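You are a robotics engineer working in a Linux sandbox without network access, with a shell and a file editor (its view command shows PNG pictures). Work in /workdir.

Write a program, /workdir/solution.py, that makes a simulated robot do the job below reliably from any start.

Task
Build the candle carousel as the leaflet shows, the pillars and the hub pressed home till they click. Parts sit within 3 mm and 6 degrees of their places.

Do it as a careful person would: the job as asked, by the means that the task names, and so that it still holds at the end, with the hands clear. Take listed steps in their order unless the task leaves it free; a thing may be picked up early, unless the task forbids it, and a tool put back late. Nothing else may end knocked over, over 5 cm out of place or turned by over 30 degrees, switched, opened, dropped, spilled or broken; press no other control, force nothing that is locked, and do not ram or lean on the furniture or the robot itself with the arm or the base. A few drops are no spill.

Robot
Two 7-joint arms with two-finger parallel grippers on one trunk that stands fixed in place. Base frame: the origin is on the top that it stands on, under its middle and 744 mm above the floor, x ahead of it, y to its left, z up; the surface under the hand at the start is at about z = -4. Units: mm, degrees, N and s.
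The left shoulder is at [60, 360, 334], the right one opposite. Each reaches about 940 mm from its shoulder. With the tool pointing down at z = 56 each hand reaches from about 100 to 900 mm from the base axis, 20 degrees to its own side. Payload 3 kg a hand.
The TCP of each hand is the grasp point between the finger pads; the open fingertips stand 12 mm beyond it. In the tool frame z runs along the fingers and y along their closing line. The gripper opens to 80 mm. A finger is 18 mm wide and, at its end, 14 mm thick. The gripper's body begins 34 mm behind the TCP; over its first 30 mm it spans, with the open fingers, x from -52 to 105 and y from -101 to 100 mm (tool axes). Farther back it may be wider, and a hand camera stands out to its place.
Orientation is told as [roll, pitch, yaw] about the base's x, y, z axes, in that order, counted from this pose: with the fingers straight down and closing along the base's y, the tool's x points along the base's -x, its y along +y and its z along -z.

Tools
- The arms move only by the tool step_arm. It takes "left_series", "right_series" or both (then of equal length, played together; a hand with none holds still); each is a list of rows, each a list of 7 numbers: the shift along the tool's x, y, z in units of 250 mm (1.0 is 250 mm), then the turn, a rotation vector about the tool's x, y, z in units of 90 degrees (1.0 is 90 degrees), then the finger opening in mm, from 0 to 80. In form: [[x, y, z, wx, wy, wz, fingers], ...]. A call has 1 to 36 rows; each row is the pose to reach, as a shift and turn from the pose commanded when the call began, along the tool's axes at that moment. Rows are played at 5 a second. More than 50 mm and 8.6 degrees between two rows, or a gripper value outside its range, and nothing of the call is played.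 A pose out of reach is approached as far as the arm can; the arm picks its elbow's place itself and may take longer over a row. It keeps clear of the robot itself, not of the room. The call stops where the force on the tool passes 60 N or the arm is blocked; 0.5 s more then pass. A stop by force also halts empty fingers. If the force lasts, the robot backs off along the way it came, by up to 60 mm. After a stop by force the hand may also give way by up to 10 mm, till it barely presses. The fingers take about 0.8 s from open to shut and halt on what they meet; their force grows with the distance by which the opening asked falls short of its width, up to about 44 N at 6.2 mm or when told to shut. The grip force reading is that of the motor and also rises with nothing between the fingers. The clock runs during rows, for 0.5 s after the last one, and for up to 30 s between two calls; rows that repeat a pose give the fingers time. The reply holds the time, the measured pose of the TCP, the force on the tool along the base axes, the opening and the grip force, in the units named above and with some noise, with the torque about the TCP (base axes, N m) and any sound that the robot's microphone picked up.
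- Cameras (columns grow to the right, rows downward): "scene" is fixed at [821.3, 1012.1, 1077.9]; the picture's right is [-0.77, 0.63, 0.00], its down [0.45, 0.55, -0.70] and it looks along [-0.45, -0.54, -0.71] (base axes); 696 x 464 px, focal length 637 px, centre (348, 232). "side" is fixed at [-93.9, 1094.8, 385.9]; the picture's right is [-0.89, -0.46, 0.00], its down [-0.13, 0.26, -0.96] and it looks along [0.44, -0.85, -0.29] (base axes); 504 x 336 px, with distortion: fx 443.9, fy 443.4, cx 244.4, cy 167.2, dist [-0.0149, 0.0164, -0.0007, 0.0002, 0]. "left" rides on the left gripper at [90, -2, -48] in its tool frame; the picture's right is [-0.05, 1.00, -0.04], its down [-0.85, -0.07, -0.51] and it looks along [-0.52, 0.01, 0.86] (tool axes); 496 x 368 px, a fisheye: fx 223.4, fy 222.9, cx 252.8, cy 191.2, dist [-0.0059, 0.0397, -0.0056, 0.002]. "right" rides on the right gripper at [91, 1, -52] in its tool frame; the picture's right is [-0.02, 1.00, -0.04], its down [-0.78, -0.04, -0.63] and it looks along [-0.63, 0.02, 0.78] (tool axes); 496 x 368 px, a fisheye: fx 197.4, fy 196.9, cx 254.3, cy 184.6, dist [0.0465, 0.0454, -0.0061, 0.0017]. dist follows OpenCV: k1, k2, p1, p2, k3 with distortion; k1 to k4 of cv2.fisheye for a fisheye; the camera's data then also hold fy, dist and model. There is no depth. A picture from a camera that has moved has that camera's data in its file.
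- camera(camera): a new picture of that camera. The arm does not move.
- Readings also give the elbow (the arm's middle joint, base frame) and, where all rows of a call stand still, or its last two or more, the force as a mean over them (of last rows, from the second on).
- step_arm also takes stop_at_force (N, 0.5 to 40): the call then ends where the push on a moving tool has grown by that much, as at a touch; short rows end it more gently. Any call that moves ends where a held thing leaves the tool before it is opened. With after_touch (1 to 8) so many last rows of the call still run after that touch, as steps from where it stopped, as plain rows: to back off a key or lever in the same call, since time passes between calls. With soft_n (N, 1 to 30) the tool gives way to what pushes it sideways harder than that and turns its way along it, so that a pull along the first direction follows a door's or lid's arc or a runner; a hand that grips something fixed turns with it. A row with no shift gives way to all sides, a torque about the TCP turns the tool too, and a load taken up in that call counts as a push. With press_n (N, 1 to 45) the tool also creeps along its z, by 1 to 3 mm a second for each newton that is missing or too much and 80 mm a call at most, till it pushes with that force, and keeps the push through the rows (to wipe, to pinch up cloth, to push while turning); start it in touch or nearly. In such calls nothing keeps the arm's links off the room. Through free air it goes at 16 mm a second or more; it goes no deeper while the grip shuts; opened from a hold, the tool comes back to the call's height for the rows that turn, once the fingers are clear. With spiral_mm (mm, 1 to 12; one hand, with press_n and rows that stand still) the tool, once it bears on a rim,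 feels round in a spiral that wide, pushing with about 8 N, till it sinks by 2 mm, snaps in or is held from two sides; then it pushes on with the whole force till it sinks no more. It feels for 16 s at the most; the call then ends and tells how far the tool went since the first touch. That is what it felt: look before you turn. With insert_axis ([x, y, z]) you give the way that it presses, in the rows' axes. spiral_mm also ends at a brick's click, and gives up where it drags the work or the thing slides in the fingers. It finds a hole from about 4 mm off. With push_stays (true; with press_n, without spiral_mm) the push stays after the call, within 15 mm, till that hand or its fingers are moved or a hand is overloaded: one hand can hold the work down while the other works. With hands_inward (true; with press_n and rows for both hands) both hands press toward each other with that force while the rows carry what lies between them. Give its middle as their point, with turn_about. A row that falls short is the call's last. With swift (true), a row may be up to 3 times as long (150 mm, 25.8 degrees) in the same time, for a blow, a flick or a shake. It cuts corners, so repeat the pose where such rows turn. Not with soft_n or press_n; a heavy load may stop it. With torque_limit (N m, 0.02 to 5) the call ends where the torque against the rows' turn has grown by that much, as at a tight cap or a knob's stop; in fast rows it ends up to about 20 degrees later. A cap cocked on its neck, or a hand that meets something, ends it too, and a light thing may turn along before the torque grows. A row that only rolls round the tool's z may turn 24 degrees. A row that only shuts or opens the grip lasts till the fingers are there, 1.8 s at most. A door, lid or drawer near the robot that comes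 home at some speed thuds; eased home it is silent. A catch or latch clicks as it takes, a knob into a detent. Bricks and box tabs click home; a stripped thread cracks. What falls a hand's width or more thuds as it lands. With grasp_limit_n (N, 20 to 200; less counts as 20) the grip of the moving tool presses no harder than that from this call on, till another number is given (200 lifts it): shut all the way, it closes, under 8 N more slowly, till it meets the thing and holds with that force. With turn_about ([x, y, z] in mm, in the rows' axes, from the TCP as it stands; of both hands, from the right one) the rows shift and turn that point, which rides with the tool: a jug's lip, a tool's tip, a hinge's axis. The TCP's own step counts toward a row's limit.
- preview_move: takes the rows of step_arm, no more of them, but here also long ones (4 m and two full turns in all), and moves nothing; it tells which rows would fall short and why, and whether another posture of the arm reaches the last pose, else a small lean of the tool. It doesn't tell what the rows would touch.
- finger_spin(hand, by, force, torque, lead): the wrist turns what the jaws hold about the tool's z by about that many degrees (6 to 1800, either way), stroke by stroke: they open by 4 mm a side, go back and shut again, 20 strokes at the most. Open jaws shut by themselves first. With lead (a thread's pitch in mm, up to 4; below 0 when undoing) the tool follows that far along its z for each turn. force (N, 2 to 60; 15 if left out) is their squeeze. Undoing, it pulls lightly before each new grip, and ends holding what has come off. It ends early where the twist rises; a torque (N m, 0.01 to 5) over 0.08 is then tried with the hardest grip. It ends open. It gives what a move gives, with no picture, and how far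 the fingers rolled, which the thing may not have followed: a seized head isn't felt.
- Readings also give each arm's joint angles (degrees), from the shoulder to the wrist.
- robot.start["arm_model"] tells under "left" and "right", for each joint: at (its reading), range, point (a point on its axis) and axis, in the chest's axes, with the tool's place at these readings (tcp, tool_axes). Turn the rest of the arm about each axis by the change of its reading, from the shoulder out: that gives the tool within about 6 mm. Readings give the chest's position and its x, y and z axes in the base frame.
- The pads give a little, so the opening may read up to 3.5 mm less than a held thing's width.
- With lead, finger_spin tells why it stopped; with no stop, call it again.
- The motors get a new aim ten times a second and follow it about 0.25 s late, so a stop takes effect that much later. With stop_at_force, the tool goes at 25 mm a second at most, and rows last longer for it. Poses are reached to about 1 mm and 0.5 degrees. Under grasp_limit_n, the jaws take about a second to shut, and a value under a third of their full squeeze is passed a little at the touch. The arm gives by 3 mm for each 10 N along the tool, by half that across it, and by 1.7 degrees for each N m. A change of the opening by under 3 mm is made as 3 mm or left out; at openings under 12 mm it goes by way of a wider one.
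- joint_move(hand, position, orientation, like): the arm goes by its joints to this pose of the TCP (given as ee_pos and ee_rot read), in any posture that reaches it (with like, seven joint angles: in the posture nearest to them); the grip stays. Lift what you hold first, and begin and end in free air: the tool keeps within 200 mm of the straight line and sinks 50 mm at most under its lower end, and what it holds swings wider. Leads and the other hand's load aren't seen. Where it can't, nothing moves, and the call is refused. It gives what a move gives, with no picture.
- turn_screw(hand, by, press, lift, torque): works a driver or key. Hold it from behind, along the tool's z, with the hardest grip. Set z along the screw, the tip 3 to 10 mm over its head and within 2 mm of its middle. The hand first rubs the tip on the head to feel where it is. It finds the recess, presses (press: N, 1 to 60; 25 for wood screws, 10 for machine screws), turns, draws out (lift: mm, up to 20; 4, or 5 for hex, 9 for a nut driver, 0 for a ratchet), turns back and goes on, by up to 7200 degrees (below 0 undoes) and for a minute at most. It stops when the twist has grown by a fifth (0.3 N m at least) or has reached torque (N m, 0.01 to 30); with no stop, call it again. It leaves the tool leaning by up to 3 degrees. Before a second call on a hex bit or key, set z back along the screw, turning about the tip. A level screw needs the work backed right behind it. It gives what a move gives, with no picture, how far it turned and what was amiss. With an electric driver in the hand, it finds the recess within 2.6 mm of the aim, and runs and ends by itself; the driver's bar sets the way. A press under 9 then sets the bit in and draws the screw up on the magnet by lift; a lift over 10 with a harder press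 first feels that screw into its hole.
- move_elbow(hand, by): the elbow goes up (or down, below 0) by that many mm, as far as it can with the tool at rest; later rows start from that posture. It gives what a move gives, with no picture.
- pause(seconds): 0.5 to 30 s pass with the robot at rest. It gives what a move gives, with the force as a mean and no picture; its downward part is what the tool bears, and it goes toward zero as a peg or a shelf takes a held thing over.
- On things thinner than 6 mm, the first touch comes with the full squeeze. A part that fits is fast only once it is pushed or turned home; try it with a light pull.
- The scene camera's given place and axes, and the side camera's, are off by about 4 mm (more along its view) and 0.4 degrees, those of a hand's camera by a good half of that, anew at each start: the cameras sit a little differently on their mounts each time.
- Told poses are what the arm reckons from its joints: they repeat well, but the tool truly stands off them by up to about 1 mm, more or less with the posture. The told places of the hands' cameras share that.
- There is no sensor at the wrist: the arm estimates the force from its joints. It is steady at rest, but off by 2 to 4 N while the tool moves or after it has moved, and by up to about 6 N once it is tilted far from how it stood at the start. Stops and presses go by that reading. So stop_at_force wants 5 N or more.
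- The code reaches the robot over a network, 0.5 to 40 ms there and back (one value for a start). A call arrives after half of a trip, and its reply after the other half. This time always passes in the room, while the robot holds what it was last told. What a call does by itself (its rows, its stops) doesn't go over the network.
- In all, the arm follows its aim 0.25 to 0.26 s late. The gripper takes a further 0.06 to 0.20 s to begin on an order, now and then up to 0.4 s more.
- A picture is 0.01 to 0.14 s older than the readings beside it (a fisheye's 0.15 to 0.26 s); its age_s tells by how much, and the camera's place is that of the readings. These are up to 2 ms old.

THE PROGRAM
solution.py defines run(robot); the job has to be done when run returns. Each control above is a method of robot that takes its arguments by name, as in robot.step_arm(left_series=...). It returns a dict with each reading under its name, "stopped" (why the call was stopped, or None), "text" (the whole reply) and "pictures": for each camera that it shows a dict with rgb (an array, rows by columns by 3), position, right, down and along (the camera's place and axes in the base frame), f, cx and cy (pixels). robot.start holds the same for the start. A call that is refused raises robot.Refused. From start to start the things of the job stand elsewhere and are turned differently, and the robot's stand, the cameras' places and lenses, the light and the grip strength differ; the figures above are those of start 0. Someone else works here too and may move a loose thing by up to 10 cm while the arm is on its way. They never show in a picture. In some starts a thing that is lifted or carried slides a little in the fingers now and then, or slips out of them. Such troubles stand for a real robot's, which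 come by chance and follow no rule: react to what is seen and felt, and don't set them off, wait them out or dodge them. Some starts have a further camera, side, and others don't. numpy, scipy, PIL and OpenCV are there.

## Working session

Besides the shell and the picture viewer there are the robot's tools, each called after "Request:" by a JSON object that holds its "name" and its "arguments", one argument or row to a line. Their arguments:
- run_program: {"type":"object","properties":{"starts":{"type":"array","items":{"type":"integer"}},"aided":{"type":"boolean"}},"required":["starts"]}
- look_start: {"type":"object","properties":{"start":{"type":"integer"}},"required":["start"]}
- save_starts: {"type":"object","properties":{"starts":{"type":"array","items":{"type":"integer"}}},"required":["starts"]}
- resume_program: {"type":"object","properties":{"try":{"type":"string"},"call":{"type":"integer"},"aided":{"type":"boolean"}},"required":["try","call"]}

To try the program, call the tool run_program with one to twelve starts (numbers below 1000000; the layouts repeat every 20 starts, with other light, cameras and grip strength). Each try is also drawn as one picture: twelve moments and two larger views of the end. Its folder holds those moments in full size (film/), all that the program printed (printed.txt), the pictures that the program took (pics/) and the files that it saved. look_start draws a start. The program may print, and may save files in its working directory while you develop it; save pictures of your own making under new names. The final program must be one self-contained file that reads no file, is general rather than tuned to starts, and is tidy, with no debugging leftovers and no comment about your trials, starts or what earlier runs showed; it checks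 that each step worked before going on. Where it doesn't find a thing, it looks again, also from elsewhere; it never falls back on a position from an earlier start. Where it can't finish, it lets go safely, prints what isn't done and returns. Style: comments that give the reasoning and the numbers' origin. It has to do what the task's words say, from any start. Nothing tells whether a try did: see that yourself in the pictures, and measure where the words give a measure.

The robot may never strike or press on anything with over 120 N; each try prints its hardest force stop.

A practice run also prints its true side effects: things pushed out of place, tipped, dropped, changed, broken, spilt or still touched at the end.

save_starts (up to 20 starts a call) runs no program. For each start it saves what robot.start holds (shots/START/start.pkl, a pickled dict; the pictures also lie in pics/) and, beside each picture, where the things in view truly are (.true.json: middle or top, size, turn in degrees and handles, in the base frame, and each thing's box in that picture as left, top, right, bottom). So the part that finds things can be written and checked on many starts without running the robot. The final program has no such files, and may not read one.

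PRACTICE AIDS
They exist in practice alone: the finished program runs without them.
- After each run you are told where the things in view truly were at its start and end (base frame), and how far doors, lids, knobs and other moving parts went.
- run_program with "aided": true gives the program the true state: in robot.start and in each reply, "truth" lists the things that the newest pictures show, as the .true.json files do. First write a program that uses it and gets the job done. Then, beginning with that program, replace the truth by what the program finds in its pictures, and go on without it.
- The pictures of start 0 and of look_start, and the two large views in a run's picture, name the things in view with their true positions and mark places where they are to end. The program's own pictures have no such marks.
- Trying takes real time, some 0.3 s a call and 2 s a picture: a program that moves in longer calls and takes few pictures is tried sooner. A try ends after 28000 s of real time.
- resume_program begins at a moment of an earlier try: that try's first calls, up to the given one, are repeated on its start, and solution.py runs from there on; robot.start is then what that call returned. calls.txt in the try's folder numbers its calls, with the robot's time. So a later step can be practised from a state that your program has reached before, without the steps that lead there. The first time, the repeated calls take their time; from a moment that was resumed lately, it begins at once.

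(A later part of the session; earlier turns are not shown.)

```bash
cd /workdir && cat dev/ed.py; python3 - <<'E'
import sys; sys.path.insert(0,'dev')
from ed import *
sub('i_','''# Each kind's grips, the best first; the higher ones keep the gripper's body over close neighbours.''',
'''# Each kind's grips, the firmest first; the higher ones keep the gripper's body over close neighbours.''')
sub('i_','''    "disc": [Grip((0, 0, 34), 17, 32, STEEP), Grip((0, 0, 39), 17, 32, STEEP)],''',
'''    "disc": [Grip((0, 0, z), 17, 32, STEEP) for z in (27, 34, 39)],''')
sub('i_','''    # At the rims of its tiers; its slopes would squeeze it out.
    "tree": [Grip((0, 0, 33.5), 22.8, 40, LEANING), Grip((0, 0, 49), 15.8, 30, LEANING)],''',
'''    # Its slopes may squeeze it out, so the fingertips best reach down to its foot; its tip then passes that body.
    "tree": [Grip((0, 0, 24), 25.5, 42, (30, 36, 42, -30, 50)), Grip((0, 0, 31), 23.5, 40, LEANING),
             Grip((0, 0, 49), 15.8, 30, LEANING)],''')
sub('i_','''DETOUR = 40  # the cost of putting a part down elsewhere first; that of a grasp with hardly any room is 24
''','''DETOUR = 40  # the cost of putting a part down elsewhere first; that of a grasp with hardly any room is 24
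LOOSER = 12  # and that of taking the next grip
''')
sub('i_','''    return best if best.place or holder or len(grips) < 2 else plan_move(world, arms, things, seats, grips[1:])''',
'''    if holder or len(grips) < 2 or best.cost < LOOSER:
        return best
    looser = plan_move(world, arms, things, seats, grips[1:])
    return looser if looser.cost + LOOSER < best.cost else best''')
sub('i_','''            ground = arm.world.table + (RACK_TOP if loose else RIM_TOP)
''','''            ground = arm.world.table + (RACK_TOP if loose and arm.world.may_meet_rack(subject, body) else RIM_TOP)
''')
sub('i_','(0, 10, -10, 20, 30, 42, 55)','(0, 10, -10, 20, 30, 36, 42, 55)')
sub('g_','''    def is_gone(self, thing, view):''','''    def may_meet_rack(self, thing, points):
        """Whether the low ones of these points may be near a rack; racks are known only from a thing's clutter."""
        low = points[points[:, 2] < self.table + RACK_TOP + 14, :2]
        if not len(thing.clutter) or (np.abs(low - thing.middle[:2]) > CLUTTER_SPAN).any():
            return True
        return (cdist(low, thing.clutter[thing.clutter[:, 2] > self.table + RIM_TOP, :2]) < 14).any()

    def is_gone(self, thing, view):''')
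sub('g_','steps, points = np.arange(-130, 131, 2.5), []','steps, points = np.arange(-CLUTTER_SPAN, CLUTTER_SPAN + 1, 2.5), []')
sub('g_','''TALLEST = 240.0''','''CLUTTER_SPAN = 150  # a tilted gripper's body reaches about this far from the part that it takes
TALLEST = 240.0''')
E
grep -n "RIM_TOP, RACK_TOP" src/g_world.py; awk 'length>120{print FILENAME": "FNR}' src/*.py
python3 - <<'E'
s=open('/workdir/dev/kinsim.py').read()
if 'GRIPSTAT' not in s:
    s=s.replace("    home=th.pose; opick","    GRIPSTAT.setdefault((th.kind,None if grip.point is None else float(grip.point[2])),[]).append(round(stand.cost))\n    home=th.pose; opick").replace("LOG=[]\n","LOG=[]; GRIPSTAT={}\n")
    s=s.replace("    oplace(s,stand)\n","    GRIPSTAT.setdefault(('place '+k,0),[]).append(round(stand.cost)); oplace(s,stand)\n")
    s+="\nfor k in sorted(GRIPSTAT,key=str): builtins.print(k,len(GRIPSTAT[k]),np.percentile(GRIPSTAT[k],[50,90,100]))\n"
    open('/workdir/dev/kinsim.py','w').write(s)
E
(time OMP_NUM_THREADS=1 OPENBLAS_NUM_THREADS=1 timeout 560 python3 dev/kinsim.py 0 10 > /tmp/k0.txt 2>&1 &) ; OMP_NUM_THREADS=1 OPENBLAS_NUM_THREADS=1 timeout 560 python3 dev/kinsim.py 10 20 > /tmp/k1.txt 2>&1; sleep 15; cat /tmp/k0.txt /tmp/k1.txt | cut -c1-250
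```

```text
def sub(f,a,b):
    import glob
    p=glob.glob(f'/workdir/src/{f}*.py')[0] if '/' not in f else f; s=open(p).read()
    assert s.count(a)==1,(f,s.count(a),a[:80]); open(p,'w').write(s.replace(a,b))
def span(f,a,z,b):
    "replace from a up to (not including) z"
    import glob
    p=glob.glob(f'/workdir/src/{f}*.py')[0] if '/' not in f else f; s=open(p).read()
    assert s.count(a)==1,(f,s.count(a),a[:80]); i=s.index(a); j=s.index(z,i+1) if z else len(s); open(p,'w').write(s[:i]+b+s[j:])
7:RIM_TOP, RACK_TOP = 16.0, 27.0  # trays and racks aren't sought; only the fingers go lower than these
ok 10
('bell', 39.0) 10 [0. 1. 1.]
('candle', 56.0) 30 [1. 3. 4.]
('crown', 22.0) 10 [5.5 6.2 8. ]
('disc', 27.0) 9 [1.  2.2 3. ]
('disc', 28.0) 10 [1.5 5.  5. ]
('disc', 34.0) 1 [5. 5. 5.]
('hub', 34.0) 10 [1.  2.3 5. ]
('pillar', 148.0) 30 [0. 0. 1.]
('place bell', 0) 10 [ 9.5 14.  14. ]
('place candle', 0) 30 [ 1.  2. 19.]
('place crown', 0) 10 [ 8.   9.1 10. ]
('place disc', 0) 20 [ 6.  13.1 20. ]
('place hub', 0) 10 [0.  0.1 1. ]
('place pillar', 0) 30 [0. 0. 0.]
('place spindle', 0) 10 [0. 0. 0.]
('place toadstool', 0) 10 [ 7.  14.1 15. ]
('place tree', 0) 11 [10. 17. 18.]
('place vane', 0) 60 [16. 17. 19.]
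('spindle', 192.0) 10 [0. 0. 0.]
('toadstool', 41.0) 10 [0.  4.1 5. ]
('tree', 24.0) 4 [6.  8.4 9. ]
('tree', 31.0) 2 [0. 0. 0.]
('tree', 49.0) 5 [1.  3.2 4. ]
('vane', 34.0) 60 [3. 4. 4.]
ok 10
('bell', 39.0) 12 [0.  2.9 9. ]
('candle', 56.0) 30 [1.  4.2 8. ]
('crown', 22.0) 10 [ 4.   5.5 10. ]
('disc', 27.0) 10 [1.  2.2 4. ]
('disc', 28.0) 10 [ 1.  6. 15.]
('hub', 34.0) 10 [1.5 6.2 8. ]
('pillar', 148.0) 30 [0. 0. 0.]
('place bell', 0) 12 [ 7. 12. 18.]
('place candle', 0) 30 [1. 2. 4.]
('place crown', 0) 10 [ 7.5 10.2 12. ]
('place disc', 0) 20 [ 3.  12.1 14. ]
('place hub', 0) 10 [0. 0. 0.]
('place pillar', 0) 30 [0.  0.1 1. ]
('place spindle', 0) 10 [0. 0. 0.]
('place toadstool', 0) 10 [ 9.  12.1 13. ]
('place tree', 0) 10 [13.5 18.1 19. ]
('place vane', 0) 60 [16. 17. 18.]
('spindle', 192.0) 10 [0. 0. 0.]
('toadstool', 41.0) 10 [0.  1.1 2. ]
('tree', 24.0) 5 [ 4.  12.4 18. ]
('tree', 31.0) 2 [1. 1. 1.]
('tree', 49.0) 3 [1. 1. 1.]
('vane', 34.0) 60 [2.5 4.  6. ]
real	8m58.669s
user	8m54.565s
sys	0m0.099s
```

```bash
cd /workdir && cat > dev/x_tree3.py <<'E'
def real_run(robot):
    b=Builder(robot); w=b.world; th=w.the('tree'); rng=np.random.default_rng(1)
    seats=next(filter(None,map(b.open_seats,STEPS))); m=b.plan(b.arms,[th],seats); st=m.pick; arm=b.arm=st.arm
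    arm.other.park(); D('!! grip',m.grip.point); b.pick(st,m.grip)
    rest=plan_rest(w,arm,b.source.pose).place; arm.travel(rest.posture); arm.settle(shifted(rest.tool,12*UP)); arm.feel(shifted(rest.tool,-2*UP),15)
    th.attach(None); arm.grip(44); arm.move(shifted(arm.pose,UP*30)); arm.look(); az=bearing(arm.pose[:3,1])-90
    def true(): return [t for t in REC.truth if t['name']=='fir tree'][0]
    th.pose=home=pose((*true()['centre'][:2],w.table)); D('!! home',P(home),az,true())
    for k in range(60):
        z=(24,31,46,49,33.5)[k%5]; tilt=(30,25,20,36)[k//5%4]
        if z==24: tilt=(30,30,42,36)[k//5%4]
        off=rng.normal(size=3)*0.7
        g=shifted(grasp_of(m.grip._replace(point=(0,0,z)),w.scale,az,tilt),off)
        arm.line(shifted(th.pose@g,UP*(49-z)),80); arm.line(th.pose@g,60); F=arm.force; off=(arm.pose-th.pose@g)[:3,3]+off
        arm.opening=0; r=arm.line(arm.pose,dwell=1,grasp_limit_n=20); ws=[arm.width,round((arm.force-F)[2],1)]
        arm.line(shifted(arm.pose,UP*5),50,dwell=14); ws.append(arm.width)
        slid=ws[0]-ws[2]>0.6
        D('!!',z,round(tilt),off.round(1),[float(x) for x in ws],'SLID'*slid)
        if not slid: arm.line([shifted(home@g,UP*5),home@g],20)
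        arm.grip(44); arm.line(shifted(arm.pose,UP*(49-z)),80); REC.camera(camera=arm.name)
        if true()['tilt']>10: return
        th.pose=pose((*true()['centre'][:2],home[2,3]))
E
python3 dev/build.py resume=063_start164102:261 extra=dev/x_tree3.py
```

```text
2670 lines
```

Request:
{"name": "resume_program", "arguments": {
  "try": "063_start164102",
  "call": 261,
  "aided": true
}}

```text
start 164102: the program ran to its end; ended at 376 s after 16 calls; force stops 0; side effects: cc fir is still touched; picture: runs/066_start164102/film.png
truly, at the start (base frame, mm): carousel base middle [368.0, 30.0, 20.0], turned -81.0 degrees; spindle middle [478.0, 236.0, 106.0], turned -87.0 degrees; carousel disc middle [292.0, 244.0, 19.0], turned -8.0 degrees; fir tree middle [250.0, 397.0, 33.0], turned -27.0 degrees; toadstool middle [241.0, 318.0, 26.0], turned 119.0 degrees; wooden bell middle [299.0, 367.0, 27.0], turned 170.0 degrees; three-armed crown middle [471.0, -229.0, 25.0], turned -90.0 degrees; vane middle [290.0, -355.0, 27.0], turned -90.0 degrees; vane middle [338.0, -354.0, 27.0], turned -90.0 degrees; vane middle [386.0, -354.0, 27.0], turned -90.0 degrees; vane middle [433.0, -354.0, 27.0], turned -90.0 degrees; vane middle [481.0, -354.0, 27.0], turned -90.0 degrees; vane middle [529.0, -353.0, 27.0], turned -90.0 degrees; small red candle middle [383.0, 371.0, 38.0], turned -171.0 degrees; small red candle middle [361.0, 337.0, 38.0], turned 164.0 degrees; small red candle middle [388.0, 280.0, 38.0], turned 102.0 degrees
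truly, at the end (base frame, mm): carousel base middle [368.0, 30.0, 20.0], turned -81.0 degrees; spindle middle [367.0, 29.0, 122.0], turned -120.0 degrees; carousel disc middle [368.0, 29.0, 64.0], turned 150.0 degrees; fir tree middle [250.0, 397.0, 40.0], turned -27.0 degrees; toadstool middle [241.0, 318.0, 26.0], turned 119.0 degrees; wooden bell middle [298.0, 367.0, 27.0], turned 170.0 degrees; three-armed crown middle [471.0, -229.0, 25.0], turned -90.0 degrees; vane middle [290.0, -355.0, 27.0], turned -90.0 degrees; vane middle [338.0, -354.0, 27.0], turned -90.0 degrees; vane middle [386.0, -354.0, 27.0], turned -90.0 degrees; vane middle [433.0, -354.0, 27.0], turned -90.0 degrees; vane middle [481.0, -354.0, 27.0], turned -90.0 degrees; vane middle [529.0, -353.0, 27.0], turned -90.0 degrees; small red candle middle [383.0, 371.0, 38.0], turned -171.0 degrees; small red candle middle [361.0, 337.0, 38.0], turned 164.0 degrees; small red candle middle [388.0, 280.0, 38.0], turned 102.0 degrees
```

```bash
cd /workdir && head -14 runs/066_start164102/printed.txt | cut -c1-200; grep -E '!! [0-9]' runs/066_start164102/printed.txt | cut -d' ' -f4- | sort -n | cut -c1-120; tail -5 runs/066_start164102/printed.txt | cut -c1-200
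```

```text
[261 0s] !! grip (0, 0, 24)
[261 0s] PICK tree left [250. 398.  27.] yaw 54 tilt 30 cost 12.4 q [-17.  -8.  -9. 169.  17.  47.  13.] cpu 7
[267 365s]   sight tree agr 0.94 n 44 d [ 0.2 -0.2 -0.1] rot [-0.  0. -0.]  | true mid-mine [ 0.2 -0.5 -0.2] foot 3.0 tilt 0 yaw -27.0
[269 369s]   feel miss [ 0.7  0.9 -0.3] dF [1.1 0.4 0. ]
[271 370s]   sight tree agr 0.91 n 146 d [0.3 0.1 0.1] rot [-0.1 -0.1  0. ]  | true mid-mine [ 0.  -0.6 -0.3] foot 3.0 tilt 0 yaw -27.0
[277 376s]   width 24.0 exp 24.4
Traceback (most recent call last):
  File "solution.py", line 2641, in run
    try: real_run(REC); D('RETURNED')
         ~~~~~~~~^^^^^
  File "solution.py", line 2652, in real_run
    rest=plan_rest(w,arm,b.source.pose).place; arm.travel(rest.posture); arm.settle(shifted(rest.tool,12*UP)); arm.feel(shifted(rest.tool,-2*UP),15)
                                                          ^^^^^^^^^^^^
AttributeError: 'NoneType' object has no attribute 'posture'
    rest=plan_rest(w,arm,b.source.pose).place; arm.travel(rest.posture); arm.settle(shifted(rest.tool,12*UP)); arm.feel(shifted(rest.tool,-2*UP),15)
                                                          ^^^^^^^^^^^^
AttributeError: 'NoneType' object has no attribute 'posture'

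                                                                                                                                                                                                        
```

```bash
cd /workdir && cat > dev/t113.py <<'E'
import sys,pickle,time; sys.path.insert(0,'dev')
from snapl import load
G,b=load('063_start164102',261); globals().update({k:v for k,v in G.items() if k not in('print','__name__')})
w=b.world; th=w.the('tree')
seats=next(filter(None,map(b.open_seats,STEPS))); m=b.plan(b.arms,[th],seats); arm=m.pick.arm
print(m.cost,m.pick.cost,m.pick.strain,m.place.cost,m.place.strain)
T=th.pose; arm.pose=m.pick.tool; arm.joints=arm.chain.solve(arm.pose,m.pick.posture); arm.width=24; th.attach(arm)
oc=G['cheapest']
def ch(moves,best):
    print(len(moves),sum(m.place.cost<np.inf for m in moves),sum(m.pick.cost<np.inf for m in moves),sum(m.cost<np.inf for m in moves))
    return oc(moves,best)
G['cheapest']=ch
r=plan_rest(w,arm,T); print(r.cost,r.place and r.place.tool)
E
python3 dev/t113.py
```

```text
33.32438477087126 12.356323958847362 5.0130664512018335 15.954994360822061 0.0
660 161 160 98
4.765814728664655 [[ -0.86   0.1   -0.5  219.99]
 [  0.09   0.99   0.05 -90.01]
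 [  0.5   -0.    -0.87  22.12]
 [  0.     0.     0.     1.  ]]
```

```bash
cd /workdir && cp solution.py /tmp/solution_experiment.py && cp solution_final_062.py solution.py && ls && wc -l src/*.py && diff -ru src_bak_062 src --exclude=__pycache__
```

```text
dev
pics
runs
shots
solution.py
solution_final_062.py
src
src_bak_056
src_bak_062
start0
v
    14 src/a_head.py
   110 src/b_geom.py
    68 src/c_kin.py
   165 src/d_solid.py
   120 src/e_parts.py
   383 src/f_vision.py
   330 src/g_world.py
   348 src/h_arm.py
   328 src/i_plan.py
   140 src/j_survey.py
   507 src/k_build.py
  2513 total
diff -ru '--exclude=__pycache__' src_bak_062/g_world.py src/g_world.py
--- src_bak_062/g_world.py	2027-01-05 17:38:12.678878372 +0000
+++ src/g_world.py	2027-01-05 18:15:28.814381739 +0000
@@ -8,6 +8,7 @@
 RACKED = ("spindle", "candle", "pillar", "vane")  # they stand in the holes of racks
 THREADED = ("disc", "crown", "hub")  # they go over the spindle
 RACK = Shape(rod("brown", 12, 0, RACK_TOP))  # what hides their feet
+CLUTTER_SPAN = 150  # a tilted gripper's body reaches about this far from the part that it takes
 TALLEST = 240.0  # the spindle in its bearing; the leaflet is higher only far back
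 # How many there are of each. They are sought in this order: the bold ones explain their colours first.
 COUNTS = {"base": 1, "leaflet": 1, "disc": 1, "crown": 1, "hub": 1, "vane": 6, "pillar": 3, "tree": 1, "candle": 3,
@@ -257,7 +258,7 @@
 
     def clutter(self, views, centre):
         """Points on the racks, rests and rims around centre: where all views show brown, or a tray's green ends."""
-        steps, points = np.arange(-130, 131, 2.5), []
+        steps, points = np.arange(-CLUTTER_SPAN, CLUTTER_SPAN + 1, 2.5), []
         for height in (RIM_TOP - 2, RACK_TOP - 4):
             cells = (grid(steps, steps, [height]) + (*centre[:2], self.table)).reshape(len(steps), -1, 3)
             counts = np.zeros((3, *cells.shape[:2]))
@@ -272,6 +273,13 @@
             points.append(cells[(seen > 0) & (rim | (brown == seen))])
         return np.vstack(points)
 
+    def may_meet_rack(self, thing, points):
+        """Whether the low ones of these points may be near a rack; racks are known only from a thing's clutter."""
+        low = points[points[:, 2] < self.table + RACK_TOP + 14, :2]
+        if not len(thing.clutter) or (np.abs(low - thing.middle[:2]) > CLUTTER_SPAN).any():
+            return True
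+        return (cdist(low, thing.clutter[thing.clutter[:, 2] > self.table + RIM_TOP, :2]) < 14).any()
+
     def is_gone(self, thing, view):
         """Whether the view shows plainly that a thing is no longer where it was."""
         if norm(thing.middle - view.eye) > 420 or thing.doubts > 1 or thing.parent or thing.kind == "leaflet":
diff -ru '--exclude=__pycache__' src_bak_062/i_plan.py src/i_plan.py
--- src_bak_062/i_plan.py	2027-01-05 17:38:12.678829062 +0000
+++ src/i_plan.py	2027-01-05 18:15:28.813822508 +0000
@@ -23,16 +23,17 @@
 STEEP = (0, 10, -10, 17, 24, -20, 32, 40, 48)
 LEANING = (20, 25, 15, 30, 36, 42, 50, -20, -30, 8, -10, 0)  # the wrist leans away from the spindle
 VANE_BLOCK = (18.5, 0, 34)
-# Each kind's grips, the best first; the higher ones keep the gripper's body over close neighbours.
+# Each kind's grips, the firmest first; the higher ones keep the gripper's body over close neighbours.
 GRIPS = {
     # Tall parts are held as far down as that body, 34 mm behind the TCP, allows.
     "spindle": [Grip((0, 0, 192), 6, 28, STEEP)],
     "pillar": [Grip((0, 0, 148), 16, 36, STEEP, range(0, 360, 12))],
-    "disc": [Grip((0, 0, 34), 17, 32, STEEP), Grip((0, 0, 39), 17, 32, STEEP)],
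+    "disc": [Grip((0, 0, z), 17, 32, STEEP) for z in (27, 34, 39)],
     "toadstool": [Grip((0, 0, 41), 28, 44, LEANING), Grip((0, 0, 45), 28, 38, LEANING)],
     "bell": [Grip((0, 0, 39), 20, 40, LEANING), Grip((0, 0, 44), 19, 32, LEANING)],
-    # At the rims of its tiers; its slopes would squeeze it out.
-    "tree": [Grip((0, 0, 33.5), 22.8, 40, LEANING), Grip((0, 0, 49), 15.8, 30, LEANING)],
+    # Its slopes may squeeze it out, so the fingertips best reach down to its foot; its tip then passes that body.
+    "tree": [Grip((0, 0, 24), 25.5, 42, (30, 36, 42, -30, 50)), Grip((0, 0, 31), 23.5, 40, LEANING),
+             Grip((0, 0, 49), 15.8, 30, LEANING)],
     "candle": [Grip((0, 0, z), 14, 30, LEANING, range(0, 360, 12)) for z in (56, 66)],
     "crown": [Grip((0, 0, 22), 28, 44, STEEP)],
     "hub": [Grip((0, 0, 34), 58, 76, STEEP, range(0, 360, 15)), Grip((0, 0, 42), 58, 70, STEEP)],
@@ -55,6 +56,7 @@
 RACK_GRIP = Grip((0, 0, 27), 22, 46, (0,))
 HAND_GAP = 130  # from this far apart one hand goes straight to the other
 DETOUR = 40  # the cost of putting a part down elsewhere first; that of a grasp with hardly any room is 24
+LOOSER = 12  # and that of taking the next grip
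 EASY_REACH = 300  # nearer to its shoulder a hand comes down to the table only with a tilt of 20 degrees or more
 
 
@@ -75,7 +77,7 @@
         wrist = apply(self.tool, (0, 0, -215)) - arm.chain.shoulder
         if norm(wrist[:2]) > 200 and norm(wrist) < 800:
             body = apply(self.tool, self.hand.skin[self.hand.skin[:, 2] < -30])
-            ground = arm.world.table + (RACK_TOP if loose else RIM_TOP)
+            ground = arm.world.table + (RACK_TOP if loose and arm.world.may_meet_rack(subject, body) else RIM_TOP)
             gap = min(arm.gap(self.hand, self.tool, balls), body[:, 2].min() - ground)
             # The pictures place things to 2 mm; from 14 mm on, more room is worth nothing.
             if gap > 2:
@@ -208,7 +210,10 @@
                     place = Stand(arm, seat, grasps[turned], opening, seat.depth + 25, balls)
                     moves += [Move(reluctance + cost + place.cost, pick, place, grip) for pick, cost in fitting]
             best = cheapest(moves, best)
-    return best if best.place or holder or len(grips) < 2 else plan_move(world, arms, things, seats, grips[1:])
+    if holder or len(grips) < 2 or best.cost < LOOSER:
+        return best
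+    looser = plan_move(world, arms, things, seats, grips[1:])
+    return looser if looser.cost + LOOSER < best.cost else best
 
 
 def ground_grasps(grip, scale, lying):
@@ -222,7 +227,7 @@
     found, skin = {}, thing.skin
     spots = apply(thing.pose, [thing.shape.middle, *(point for point, _ in thing.shape.core)])
     spots = spots[np.unique(np.round(spots / 12), axis=0, return_index=True)[1]]
-    for index, yaw, tilt in product(range(len(spots)), range(0, 360, 6), (0, 10, -10, 20, 30, 42, 55)):
+    for index, yaw, tilt in product(range(len(spots)), range(0, 360, 6), (0, 10, -10, 20, 30, 36, 42, 55)):
         tool = pose(spots[index], tool_axes(yaw, tilt))
         x, y, z = apply(inverse(tool), skin).T
         ends = [y[(np.abs(x - half) < 6) & (np.abs(z) < 12) & (np.abs(y) < 40)] for half in (-5, 5)]
```

```bash
cd /workdir && cat dev/x_tree3.py && ls runs | tail -20 && tail -30 runs/066*/printed.txt
```

```text
def real_run(robot):
    b=Builder(robot); w=b.world; th=w.the('tree'); rng=np.random.default_rng(1)
    seats=next(filter(None,map(b.open_seats,STEPS))); m=b.plan(b.arms,[th],seats); st=m.pick; arm=b.arm=st.arm
    arm.other.park(); D('!! grip',m.grip.point); b.pick(st,m.grip)
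    rest=plan_rest(w,arm,b.source.pose).place; arm.travel(rest.posture); arm.settle(shifted(rest.tool,12*UP)); arm.feel(shifted(rest.tool,-2*UP),15)
    th.attach(None); arm.grip(44); arm.move(shifted(arm.pose,UP*30)); arm.look(); az=bearing(arm.pose[:3,1])-90
    def true(): return [t for t in REC.truth if t['name']=='fir tree'][0]
    th.pose=home=pose((*true()['centre'][:2],w.table)); D('!! home',P(home),az,true())
    for k in range(60):
        z=(24,31,46,49,33.5)[k%5]; tilt=(30,25,20,36)[k//5%4]
        if z==24: tilt=(30,30,42,36)[k//5%4]
        off=rng.normal(size=3)*0.7
        g=shifted(grasp_of(m.grip._replace(point=(0,0,z)),w.scale,az,tilt),off)
        arm.line(shifted(th.pose@g,UP*(49-z)),80); arm.line(th.pose@g,60); F=arm.force; off=(arm.pose-th.pose@g)[:3,3]+off
        arm.opening=0; r=arm.line(arm.pose,dwell=1,grasp_limit_n=20); ws=[arm.width,round((arm.force-F)[2],1)]
        arm.line(shifted(arm.pose,UP*5),50,dwell=14); ws.append(arm.width)
        slid=ws[0]-ws[2]>0.6
        D('!!',z,round(tilt),off.round(1),[float(x) for x in ws],'SLID'*slid)
        if not slid: arm.line([shifted(home@g,UP*5),home@g],20)
        arm.grip(44); arm.line(shifted(arm.pose,UP*(49-z)),80); REC.camera(camera=arm.name)
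        if true()['tilt']>10: return
        th.pose=pose((*true()['centre'][:2],home[2,3]))
061_start852891
061_start863702
061_start963912
061_start974723
062_start164102
062_start275123
062_start285954
062_start386144
062_start396975
062_start407996
062_start497165
062_start519017
062_start620038
062_start731059
062_start842060
062_start953081
063_start164102
064_start164102
065_start164102
066_start164102
[261 0s] !! grip (0, 0, 24)
[261 0s] PICK tree left [250. 398.  27.] yaw 54 tilt 30 cost 12.4 q [-17.  -8.  -9. 169.  17.  47.  13.] cpu 7
[267 365s]   sight tree agr 0.94 n 44 d [ 0.2 -0.2 -0.1] rot [-0.  0. -0.]  | true mid-mine [ 0.2 -0.5 -0.2] foot 3.0 tilt 0 yaw -27.0
[269 369s]   feel miss [ 0.7  0.9 -0.3] dF [1.1 0.4 0. ]
[271 370s]   sight tree agr 0.91 n 146 d [0.3 0.1 0.1] rot [-0.1 -0.1  0. ]  | true mid-mine [ 0.  -0.6 -0.3] foot 3.0 tilt 0 yaw -27.0
[277 376s]   width 24.0 exp 24.4
Traceback (most recent call last):
  File "solution.py", line 2641, in run
    try: real_run(REC); D('RETURNED')
         ~~~~~~~~^^^^^
  File "solution.py", line 2652, in real_run
    rest=plan_rest(w,arm,b.source.pose).place; arm.travel(rest.posture); arm.settle(shifted(rest.tool,12*UP)); arm.feel(shifted(rest.tool,-2*UP),15)
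                                                          ^^^^^^^^^^^^
AttributeError: 'NoneType' object has no attribute 'posture'

                                                                                                                                                                                                                                                                                                                                                                                                                                                                                                                                                                                                                                                                                                                                                                                                                                                                                                                                                                                                                                                                                                                                                                                                                                                                                                                                                                                                                                                                                                                                                                                                                                                                                                                                                                                                                                                                                                                                                                                                                                                                                                                                                                                                                                                                                                                                                           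                                                                                                                                                                                                                                                                                                                                                                                                                                                                                                                                                                                                                                                                                                                                                             
```

```bash
cd /workdir && cat src/i_plan.py
```

```text
# ---------------------------------------------------------------------------
# Planning one part's move: which part, which seat, which arm, and from which side
# ---------------------------------------------------------------------------
class Seat:
    """A place on another thing. The part goes in over its last depth mm and fits again after period degrees."""

    def __init__(self, kind, owner, local, depth, period):
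        self.kind, self.owner, self.local, self.depth, self.period = kind, owner, local, depth, period

    @property
    def pose(self):
        return self.owner.pose @ self.local

    def height_of(self, thing):
        return (inverse(self.pose) @ thing.pose)[2, 3]


# point: lies between the pads. width: of the part there. opening: on the way to it.
# tilts: of the hand against the part's axis, the best first. turns: about that axis.
Grip = namedtuple("Grip", "point width opening tilts turns", defaults=[range(0, 360, 6)])
STEEP = (0, 10, -10, 17, 24, -20, 32, 40, 48)
LEANING = (20, 25, 15, 30, 36, 42, 50, -20, -30, 8, -10, 0)  # the wrist leans away from the spindle
VANE_BLOCK = (18.5, 0, 34)
# Each kind's grips, the firmest first; the higher ones keep the gripper's body over close neighbours.
GRIPS = {
    # Tall parts are held as far down as that body, 34 mm behind the TCP, allows.
    "spindle": [Grip((0, 0, 192), 6, 28, STEEP)],
    "pillar": [Grip((0, 0, 148), 16, 36, STEEP, range(0, 360, 12))],
    "disc": [Grip((0, 0, z), 17, 32, STEEP) for z in (27, 34, 39)],
    "toadstool": [Grip((0, 0, 41), 28, 44, LEANING), Grip((0, 0, 45), 28, 38, LEANING)],
    "bell": [Grip((0, 0, 39), 20, 40, LEANING), Grip((0, 0, 44), 19, 32, LEANING)],
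    # Its slopes may squeeze it out, so the fingertips best reach down to its foot; its tip then passes that body.
    "tree": [Grip((0, 0, 24), 25.5, 42, (30, 36, 42, -30, 50)), Grip((0, 0, 31), 23.5, 40, LEANING),
             Grip((0, 0, 49), 15.8, 30, LEANING)],
    "candle": [Grip((0, 0, z), 14, 30, LEANING, range(0, 360, 12)) for z in (56, 66)],
    "crown": [Grip((0, 0, 22), 28, 44, STEEP)],
    "hub": [Grip((0, 0, 34), 58, 76, STEEP, range(0, 360, 15)), Grip((0, 0, 42), 58, 70, STEEP)],
    "vane": [Grip(VANE_BLOCK, 12, 28, STEEP, (0, 180))],
}
# On its way down the spindle the disc is held from the side: below 65 degrees the spindle meets the camera.
SIDE_GRIP = Grip((0, 0, 28), 17, 28, (71,))
# A part that has fallen over is taken by its foot, which leaves the usual grip free for the other hand.
UPENDED = [sign * tilt for tilt in (*range(100, 181, 10), *range(90, 39, -10)) for sign in (1, -1)]
FOOT_GRIPS = {
    **dict.fromkeys(SPOTS, [Grip((0, 0, 3.5), 22, 42, UPENDED)]),
    "spindle": [Grip((0, 0, z), 6, 20, UPENDED) for z in (60, 100, 140)],
    "pillar": [Grip((0, 0, z), 16.5, 28, UPENDED) for z in (95, 60, 120, 24)],
    "candle": [Grip((0, 0, z), 14, 26, UPENDED) for z in (22, 8)],
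    "crown": [Grip(polar(50, angle, 4.5), 14.6, 32, UPENDED, (angle, angle + 180)) for angle in (90, 210, 330)],
    "hub": [Grip((0, 0, 1), 17, 34, UPENDED)],
    "vane": [Grip((0, 0, z), 8, 24, UPENDED, (90, 270)) for z in (5, 2)],
    "disc": [],
}
RACK_GRIP = Grip((0, 0, 27), 22, 46, (0,))
HAND_GAP = 130  # from this far apart one hand goes straight to the other
DETOUR = 40  # the cost of putting a part down elsewhere first; that of a grasp with hardly any room is 24
LOOSER = 12  # and that of taking the next grip
EASY_REACH = 300  # nearer to its shoulder a hand comes down to the table only with a tilt of 20 degrees or more


class Stand:
    """The hand at one end of a move: at grasp in the frame of its subject, which is a thing or a seat."""

    def __init__(self, arm, subject, grasp, opening, rise, balls):
        self.arm, self.subject, self.grasp, self.rise, self.balls = arm, subject, grasp, rise, balls
        self.tool, self.cost, self.hand = subject.pose @ grasp, np.inf, arm.hand(opening)
        self.depth = 12  # how far the fingertips reach past the point that they are to hold
        loose = isinstance(subject, Thing) and subject.parent is None
        if loose:  # a part that lies flat is taken with the very tips, which just clear its ground
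            sunk = max(subject.skin[:, 2].min() + 1 - apply(self.tool, self.hand.skin)[:, 2].min(), 0)
            if sunk > 13:
                return
            self.tool, self.depth = shifted(self.tool, UP * sunk), self.depth - sunk
            self.grasp = inverse(subject.pose) @ self.tool
        wrist = apply(self.tool, (0, 0, -215)) - arm.chain.shoulder
        if norm(wrist[:2]) > 200 and norm(wrist) < 800:
            body = apply(self.tool, self.hand.skin[self.hand.skin[:, 2] < -30])
            ground = arm.world.table + (RACK_TOP if loose and arm.world.may_meet_rack(subject, body) else RIM_TOP)
            gap = min(arm.gap(self.hand, self.tool, balls), body[:, 2].min() - ground)
            # The pictures place things to 2 mm; from 14 mm on, more room is worth nothing.
            if gap > 2:
                self.cost = max(14 - gap, 0) ** 2 / 6 + max(norm(wrist) - 620, 0) / 15
                self.cost += abs(wrap(bearing(self.tool[:3, 1]) - 90 - bearing(wrist))) / 120  # the wrist's roll
                self.cost += 10 * sum(np.abs((self.tool - T) / (1, 1, 1, 50)).max() < 0.4 for T in arm.world.failures)

    @property
    def retreat(self):
        """The shifts by which the hand leaves a part that it has placed; from the side it first clears the spindle."""
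        if isinstance(self.subject, Thing):
            return []
        back = -30 * self.tool[:3, 2]
        return [back, back + 45 * UP] if self.subject.kind == "disc" and self.subject.depth else [45 * UP]

    @cached_property
    def posture(self):
        """The joints rise mm above this stand, if the arm can come straight down from there; else None.

        Near the shoulder, or in the other hand, a part can be reached only along the tilted fingers.
        """
        arm, back = self.arm, -self.tool[:3, 2]
        ways = [UP, back / back[2]] if isinstance(self.subject, Thing) and back[2] > 0.6 else [UP]
        if self.subject is arm.other.held:
            ways = [back]
        for way, joints in product(ways, arm.chain.postures(self.tool)):
            lifts = np.linspace(0, self.rise, 3 + int(self.rise / 80))
            for shift in [*self.retreat, *np.outer(lifts, way)]:
                T = shifted(self.tool, shift)
                joints = arm.chain.solve(T, joints)
                if not arm.chain.is_easy(joints) or arm.link_gap(joints, self.balls) < 8:
                    break
                if arm.gap(self.hand, T, self.balls) < 0:
                    break
                if shift[:2].any() and arm.gap(arm.hand(40), T, self.balls) < 2:
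                    break
            else:
                if arm.can_leave(joints, self.balls):
                    return joints
        return None

    def confirm(self, tool):
        """The clearances hold only near the pose for which they were worked out."""
        change = inverse(self.tool) @ tool
        if norm(change[:3, 3]) > 12 or norm(turn_of(change[:3, :3])) > 10:
            raise Changed("a close look calls for another plan")

    def corrected(self):
        """The tool's pose at the thing as it was seen last. The hub is round, so its turn doesn't count."""
        T, planned = self.subject.pose, self.tool @ inverse(self.grasp)
        if self.subject.kind == "hub":
            T = pose(T[:3, 3], turn_onto(planned[:3, 2], T[:3, 2]) @ planned[:3, :3])
        self.confirm(T @ self.grasp)
        return T @ self.grasp

    @property
    def strain(self):
        """The posture's cost: a swung or folded elbow, a twisted or straight wrist leave few ways out."""
        if self.posture is None:
            return np.inf
        _, _, swing, fold, twist, bend, _ = self.posture
        excess = abs(swing) - 15, fold - 160, fold - 168, abs(twist) - 50, 10 - bend
        trapped = isinstance(self.subject, Thing) and not self.arm.laden(
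            self.subject.shape, inverse(self.grasp)).can_leave(self.posture, self.balls)
        return np.maximum(excess, 0) @ (0.2, 0.3, 2, 0.1, 0.3) + 12 * trapped


Move = namedtuple("Move", "cost pick place grip")
NO_MOVE = Move(np.inf, None, None, None)


def cheapest(moves, best):
    """The cheapest of these moves and the best one so far; postures take long to find, so they come last."""
    for move in sorted(moves, key=lambda move: move.cost):
        cost = move.cost
        for end in filter(None, (move.pick, move.place)):
            cost += end.strain if cost < best.cost else 0
        if cost < best.cost:
            best = move._replace(cost=cost)
    return best


def grasp_of(grip, scale, turned, tilt):
    return pose(vec(*grip.point) * scale, tool_axes(turned, tilt))


def plan_picks(world, arm, things, grip, grasps):
    """Yields (key, stand) for the grasps, on each of the things, at which the open hand has room."""
    shape, giver, hand = things[0].shape, arm.other, arm.hand(grip.opening)
    for thing in things:
        in_rack = thing.kind == "vane" and not world.is_fallen("vane", thing.pose)  # its grip ends just above that
        balls = arm.fixtures([thing] + world.all("tray") * in_rack)
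        for key, grasp in grasps.items():
            rise = HAND_GAP if giver.held else max(thing.skin[:, 2].max() - (thing.pose @ grasp)[2, 3] + 35, 50)
            stand = Stand(arm, thing, grasp, grip.opening, rise, balls)
            if stand.cost < np.inf:
                room = shape.clearance(hand, stand.grasp)
                for opening in (giver.width, giver.width + 10) if giver.held else ():
                    room = min(room, 0.5 * giver.hand(opening).clearance(hand, thing.local @ grasp) - 0.5)
                # Where the fingers stand and shut, with 2 mm to spare. A point may be stray, so none forbids a grasp.
                x, y, z = apply(inverse(stand.tool), thing.clutter).T
                hits = np.sum((abs(x) < 11) & (abs(y) > grip.width / 2) & (abs(y) < grip.opening / 2 + 17) & (z < 14))
                stand.cost += 2 * max(3 - room, 0) + min(8 * hits, DETOUR + 15 + hits / 5)
                if room > 0.5:
                    yield key, stand


def plan_move(world, arms, things, seats, grips):
    """The cheapest move of one of the things to one of the seats; a part that is held already has no pick."""
    holder, grip, best = next((arm for arm in arms if arm.held), None), grips[0], NO_MOVE
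    # The part will have left its old place, and the side grip is made to pass the spindle.
    passed = things + (world.all("spindle") if grip is SIDE_GRIP else [])
    for rank, tilt in enumerate(grip.tilts[:1] if holder else grip.tilts):
        for arm in [holder] if holder else sorted(arms, key=lambda arm: arm.is_parked):
            reluctance = 2 * rank + arm.is_parked
            if reluctance >= best.cost:
                continue
            if holder:  # a vane fits only one way round
                turns = [0] if arm.held.kind == "vane" else grip.turns
                grasps = {turned: upright((0, 0, 0), turned) @ inverse(arm.held.local) for turned in turns}
                picks = [(0, None, 0)]
            else:
                grasps = {turned: grasp_of(grip, world.scale, turned, tilt) for turned in grip.turns}
                picks = [(turned, stand, stand.cost) for turned, stand in plan_picks(world, arm, things, grip, grasps)
                         if reluctance + stand.cost < best.cost]
            balls, opening, moves = arm.fixtures(passed), (arm.width if holder else grip.width) + 7, []
            for seat, turned in product(seats, grasps):
                fitting = [(pick, cost) for azimuth, pick, cost in picks if (azimuth - turned) % seat.period == 0]
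                if fitting:
                    place = Stand(arm, seat, grasps[turned], opening, seat.depth + 25, balls)
                    moves += [Move(reluctance + cost + place.cost, pick, place, grip) for pick, cost in fitting]
            best = cheapest(moves, best)
    if holder or len(grips) < 2 or best.cost < LOOSER:
        return best
    looser = plan_move(world, arms, things, seats, grips[1:])
    return looser if looser.cost + LOOSER < best.cost else best


def ground_grasps(grip, scale, lying):
    """The wide gripper gets down to a lying part only from above and with its closing line about level."""
    grasps = {key: grasp_of(grip, scale, *key) for key in product(grip.turns, grip.tilts)}
    return {key: T for key, T in grasps.items() if abs((lying @ T)[2, 1]) < 0.15 < -(lying @ T)[2, 2]}


def pinches(thing):
    """Grasps across any limb of a lying part, with a level closing line, as {width: {key: grasp}}."""
    found, skin = {}, thing.skin
    spots = apply(thing.pose, [thing.shape.middle, *(point for point, _ in thing.shape.core)])
    spots = spots[np.unique(np.round(spots / 12), axis=0, return_index=True)[1]]
    for index, yaw, tilt in product(range(len(spots)), range(0, 360, 6), (0, 10, -10, 20, 30, 36, 42, 55)):
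        tool = pose(spots[index], tool_axes(yaw, tilt))
        x, y, z = apply(inverse(tool), skin).T
        ends = [y[(np.abs(x - half) < 6) & (np.abs(z) < 12) & (np.abs(y) < 40)] for half in (-5, 5)]
        # The pads must lie about flat on it, or they would turn it or squeeze it out.
        if min(map(len, ends)) > 1 and abs(ends[0].max() - ends[1].max()) + abs(ends[0].min() - ends[1].min()) < 5:
            low, high = min(map(min, ends)), max(map(max, ends))
            grasp = inverse(thing.pose) @ tool @ pose((0, (low + high) / 2, 0))
            found.setdefault(round(high - low), {})[index, yaw, tilt] = grasp
    return {width: grasps for width, grasps in found.items() if 4 < width < 66}


def plan_rescue(world, arms, thing):
    """A pick of a fallen part by its foot; else, to move it to where there is room, wherever the fingers get at it."""
    best = NO_MOVE
    for grip, arm in product(FOOT_GRIPS[thing.kind], arms):
        picks = plan_picks(world, arm, [thing], grip, ground_grasps(grip, world.scale, thing.pose))
        best = cheapest([Move(stand.cost + grip.tilts.index(tilt) / 3, stand, None, grip)
                         for (_, tilt), stand in picks], best)
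    moves = []
    for (width, grasps), arm in product(pinches(thing).items() if best.cost > DETOUR else (), arms):
        grip = Grip(None, width / world.scale, width + 12, ())
        for (_, _, tilt), stand in plan_picks(world, arm, [thing], grip, grasps):
            awkwardness = (abs(tilt) + norm(stand.tool[:3, 3] - thing.middle)) / 10
            moves.append(Move(DETOUR + stand.cost + awkwardness, stand, None, grip))
    return cheapest(moves, best)


def plan_rest(world, arm, lying):
    """A move that sets the held part, as it was lying, on the bare table: between the trays or around the right one.

    Its pick is the one to follow, for which there has to be room too, and best all round, as it may tip or roll.
    """
    thing, base, balls, moves = arm.held, world.the("base"), arm.fixtures(), []
    lying = shifted(lying, -vec(*apply(lying, thing.shape.middle)[:2], apply(lying, thing.shape.skin)[:, 2].min()))
    grip = (FOOT_GRIPS[thing.kind] * int(lean_of(lying) > 45) + GRIPS[thing.kind])[0]
    again = min(ground_grasps(grip, world.scale, lying).values(), key=lambda T: (lying @ T)[2, 2],
                default=inverse(thing.local))
    tall = balls[balls[:, 2] > world.table + 35]
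    for x, y, yaw in product(range(180, 581, 40), (30, *range(0, int(world.right_edge) + 60, -45)), range(0, 360, 30)):
        seat = Seat(thing.kind, base, inverse(base.pose) @ upright((x, y, world.table), yaw) @ lying, 0, 360)
        if arm.gap(thing.shape, seat.pose, balls) > 15:
            place = Stand(arm, seat, inverse(thing.local), arm.width + 16, 50, balls)
            pick = Stand(arm, seat, again, grip.opening, 50, balls)
            room = (norm(tall[:, :2] - (x, y)) - tall[:, 3]).min()
            moves.append(Move(place.cost + pick.cost + max(200 - room, 0) / 20, pick, place, grip))
    return cheapest(moves, NO_MOVE)


def meeting_poses(arm):
    """Yields tool poses, over the carousel, at which the held part and the fingers point alike to the other hand."""
    foot = -arm.held.local[:3, 2]
    facing, half = np.copysign(1, foot[0]), angle_between(foot, UP) / 2
    for more, swing in product((0, 20, -20), (0, 30, -30)):
        yield pose((400, 0, 400), tool_axes(swing - 90 * arm.side * facing, -facing * min(half + more, 85)))


def plan_tray_path(world, arm, vanes):
    """Two poses through which the tray can be slid so that these vanes are far enough from the shoulder, or None."""
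    tray, shoulder = world.the("tray"), arm.chain.shoulder
    balls = world.obstacles([tray, *world.on_tray()])
    balls = balls[balls[:, 2] < world.table + 40]
    balls[:, 2] = world.table + 2
    grips = apply(inverse(tray.pose), [apply(vane.pose, VANE_BLOCK) for vane in vanes])

    def moved(x, y, yaw):
        return shifted(tray.pose @ upright((0, 0, 0), yaw), (x, y, 0))

    def gaps(T):
        """To each ball, and to the plate under the arm, which ends 100 mm ahead of the shoulder."""
        return np.r_[tray.shape.distance(apply(inverse(T), balls[:, :3])) - balls[:, 3],
                     apply(T, tray.shape.skin)[:, 0].min() - shoulder[0] - 100]

    needed = np.minimum(gaps(tray.pose) - 2, 15)
    # The table reaches over 200 mm beyond the tray's far and outer sides. A degree of turn counts like 4 mm.
    goals = sorted(grid(range(0, 201, 20), range(-160, 21, 20), (0, 15, 30)), key=lambda goal: norm(goal * (1, 1, 4)))
    for distance, goal in product((EASY_REACH + 20, EASY_REACH - 10, EASY_REACH - 40), goals[1:]):
        if norm((apply(moved(*goal), grips) - shoulder)[:, :2]).min() > distance:
            for corner in goal * [(0.5, 0.5, 0.5), (0.4, 1, 0.5), (0.2, 1, 0), (0, 1, 0)]:
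                way = [*np.linspace(goal, corner, 6), *np.linspace(corner, 0, 6)]
                if all((gaps(moved(*point)) > needed).all() for point in way):
                    return [moved(*corner), moved(*goal)]
    return None


def plan_tray_grip(world, arm, path):
    """The best stand at an empty hole of the rack from which the hand can follow the tray's path."""
    tray, stands = world.the("tray"), []
    balls, beyond = arm.fixtures([tray]), arm.fixtures([tray, *world.on_tray()])
    for x, yaw in product((125, 75, 25, -25), (0, 180)):
        grasp = pose((vec(x, 0, 0) + RACK_GRIP.point) * world.scale, tool_axes(yaw))
        stand = Stand(arm, tray, grasp, RACK_GRIP.opening, 50, balls)
        if stand.cost + stand.strain < np.inf:
            if all(arm.chain.is_easy(arm.chain.solve(T @ grasp, stand.posture))
                   and arm.gap(arm.hand(RACK_GRIP.opening), T @ grasp, beyond) > 15 for T in path):
                stands.append(stand)
    if not stands:
        raise Failed("the hand can't take the tray")
    return min(stands, key=lambda stand: stand.cost + stand.strain)
```

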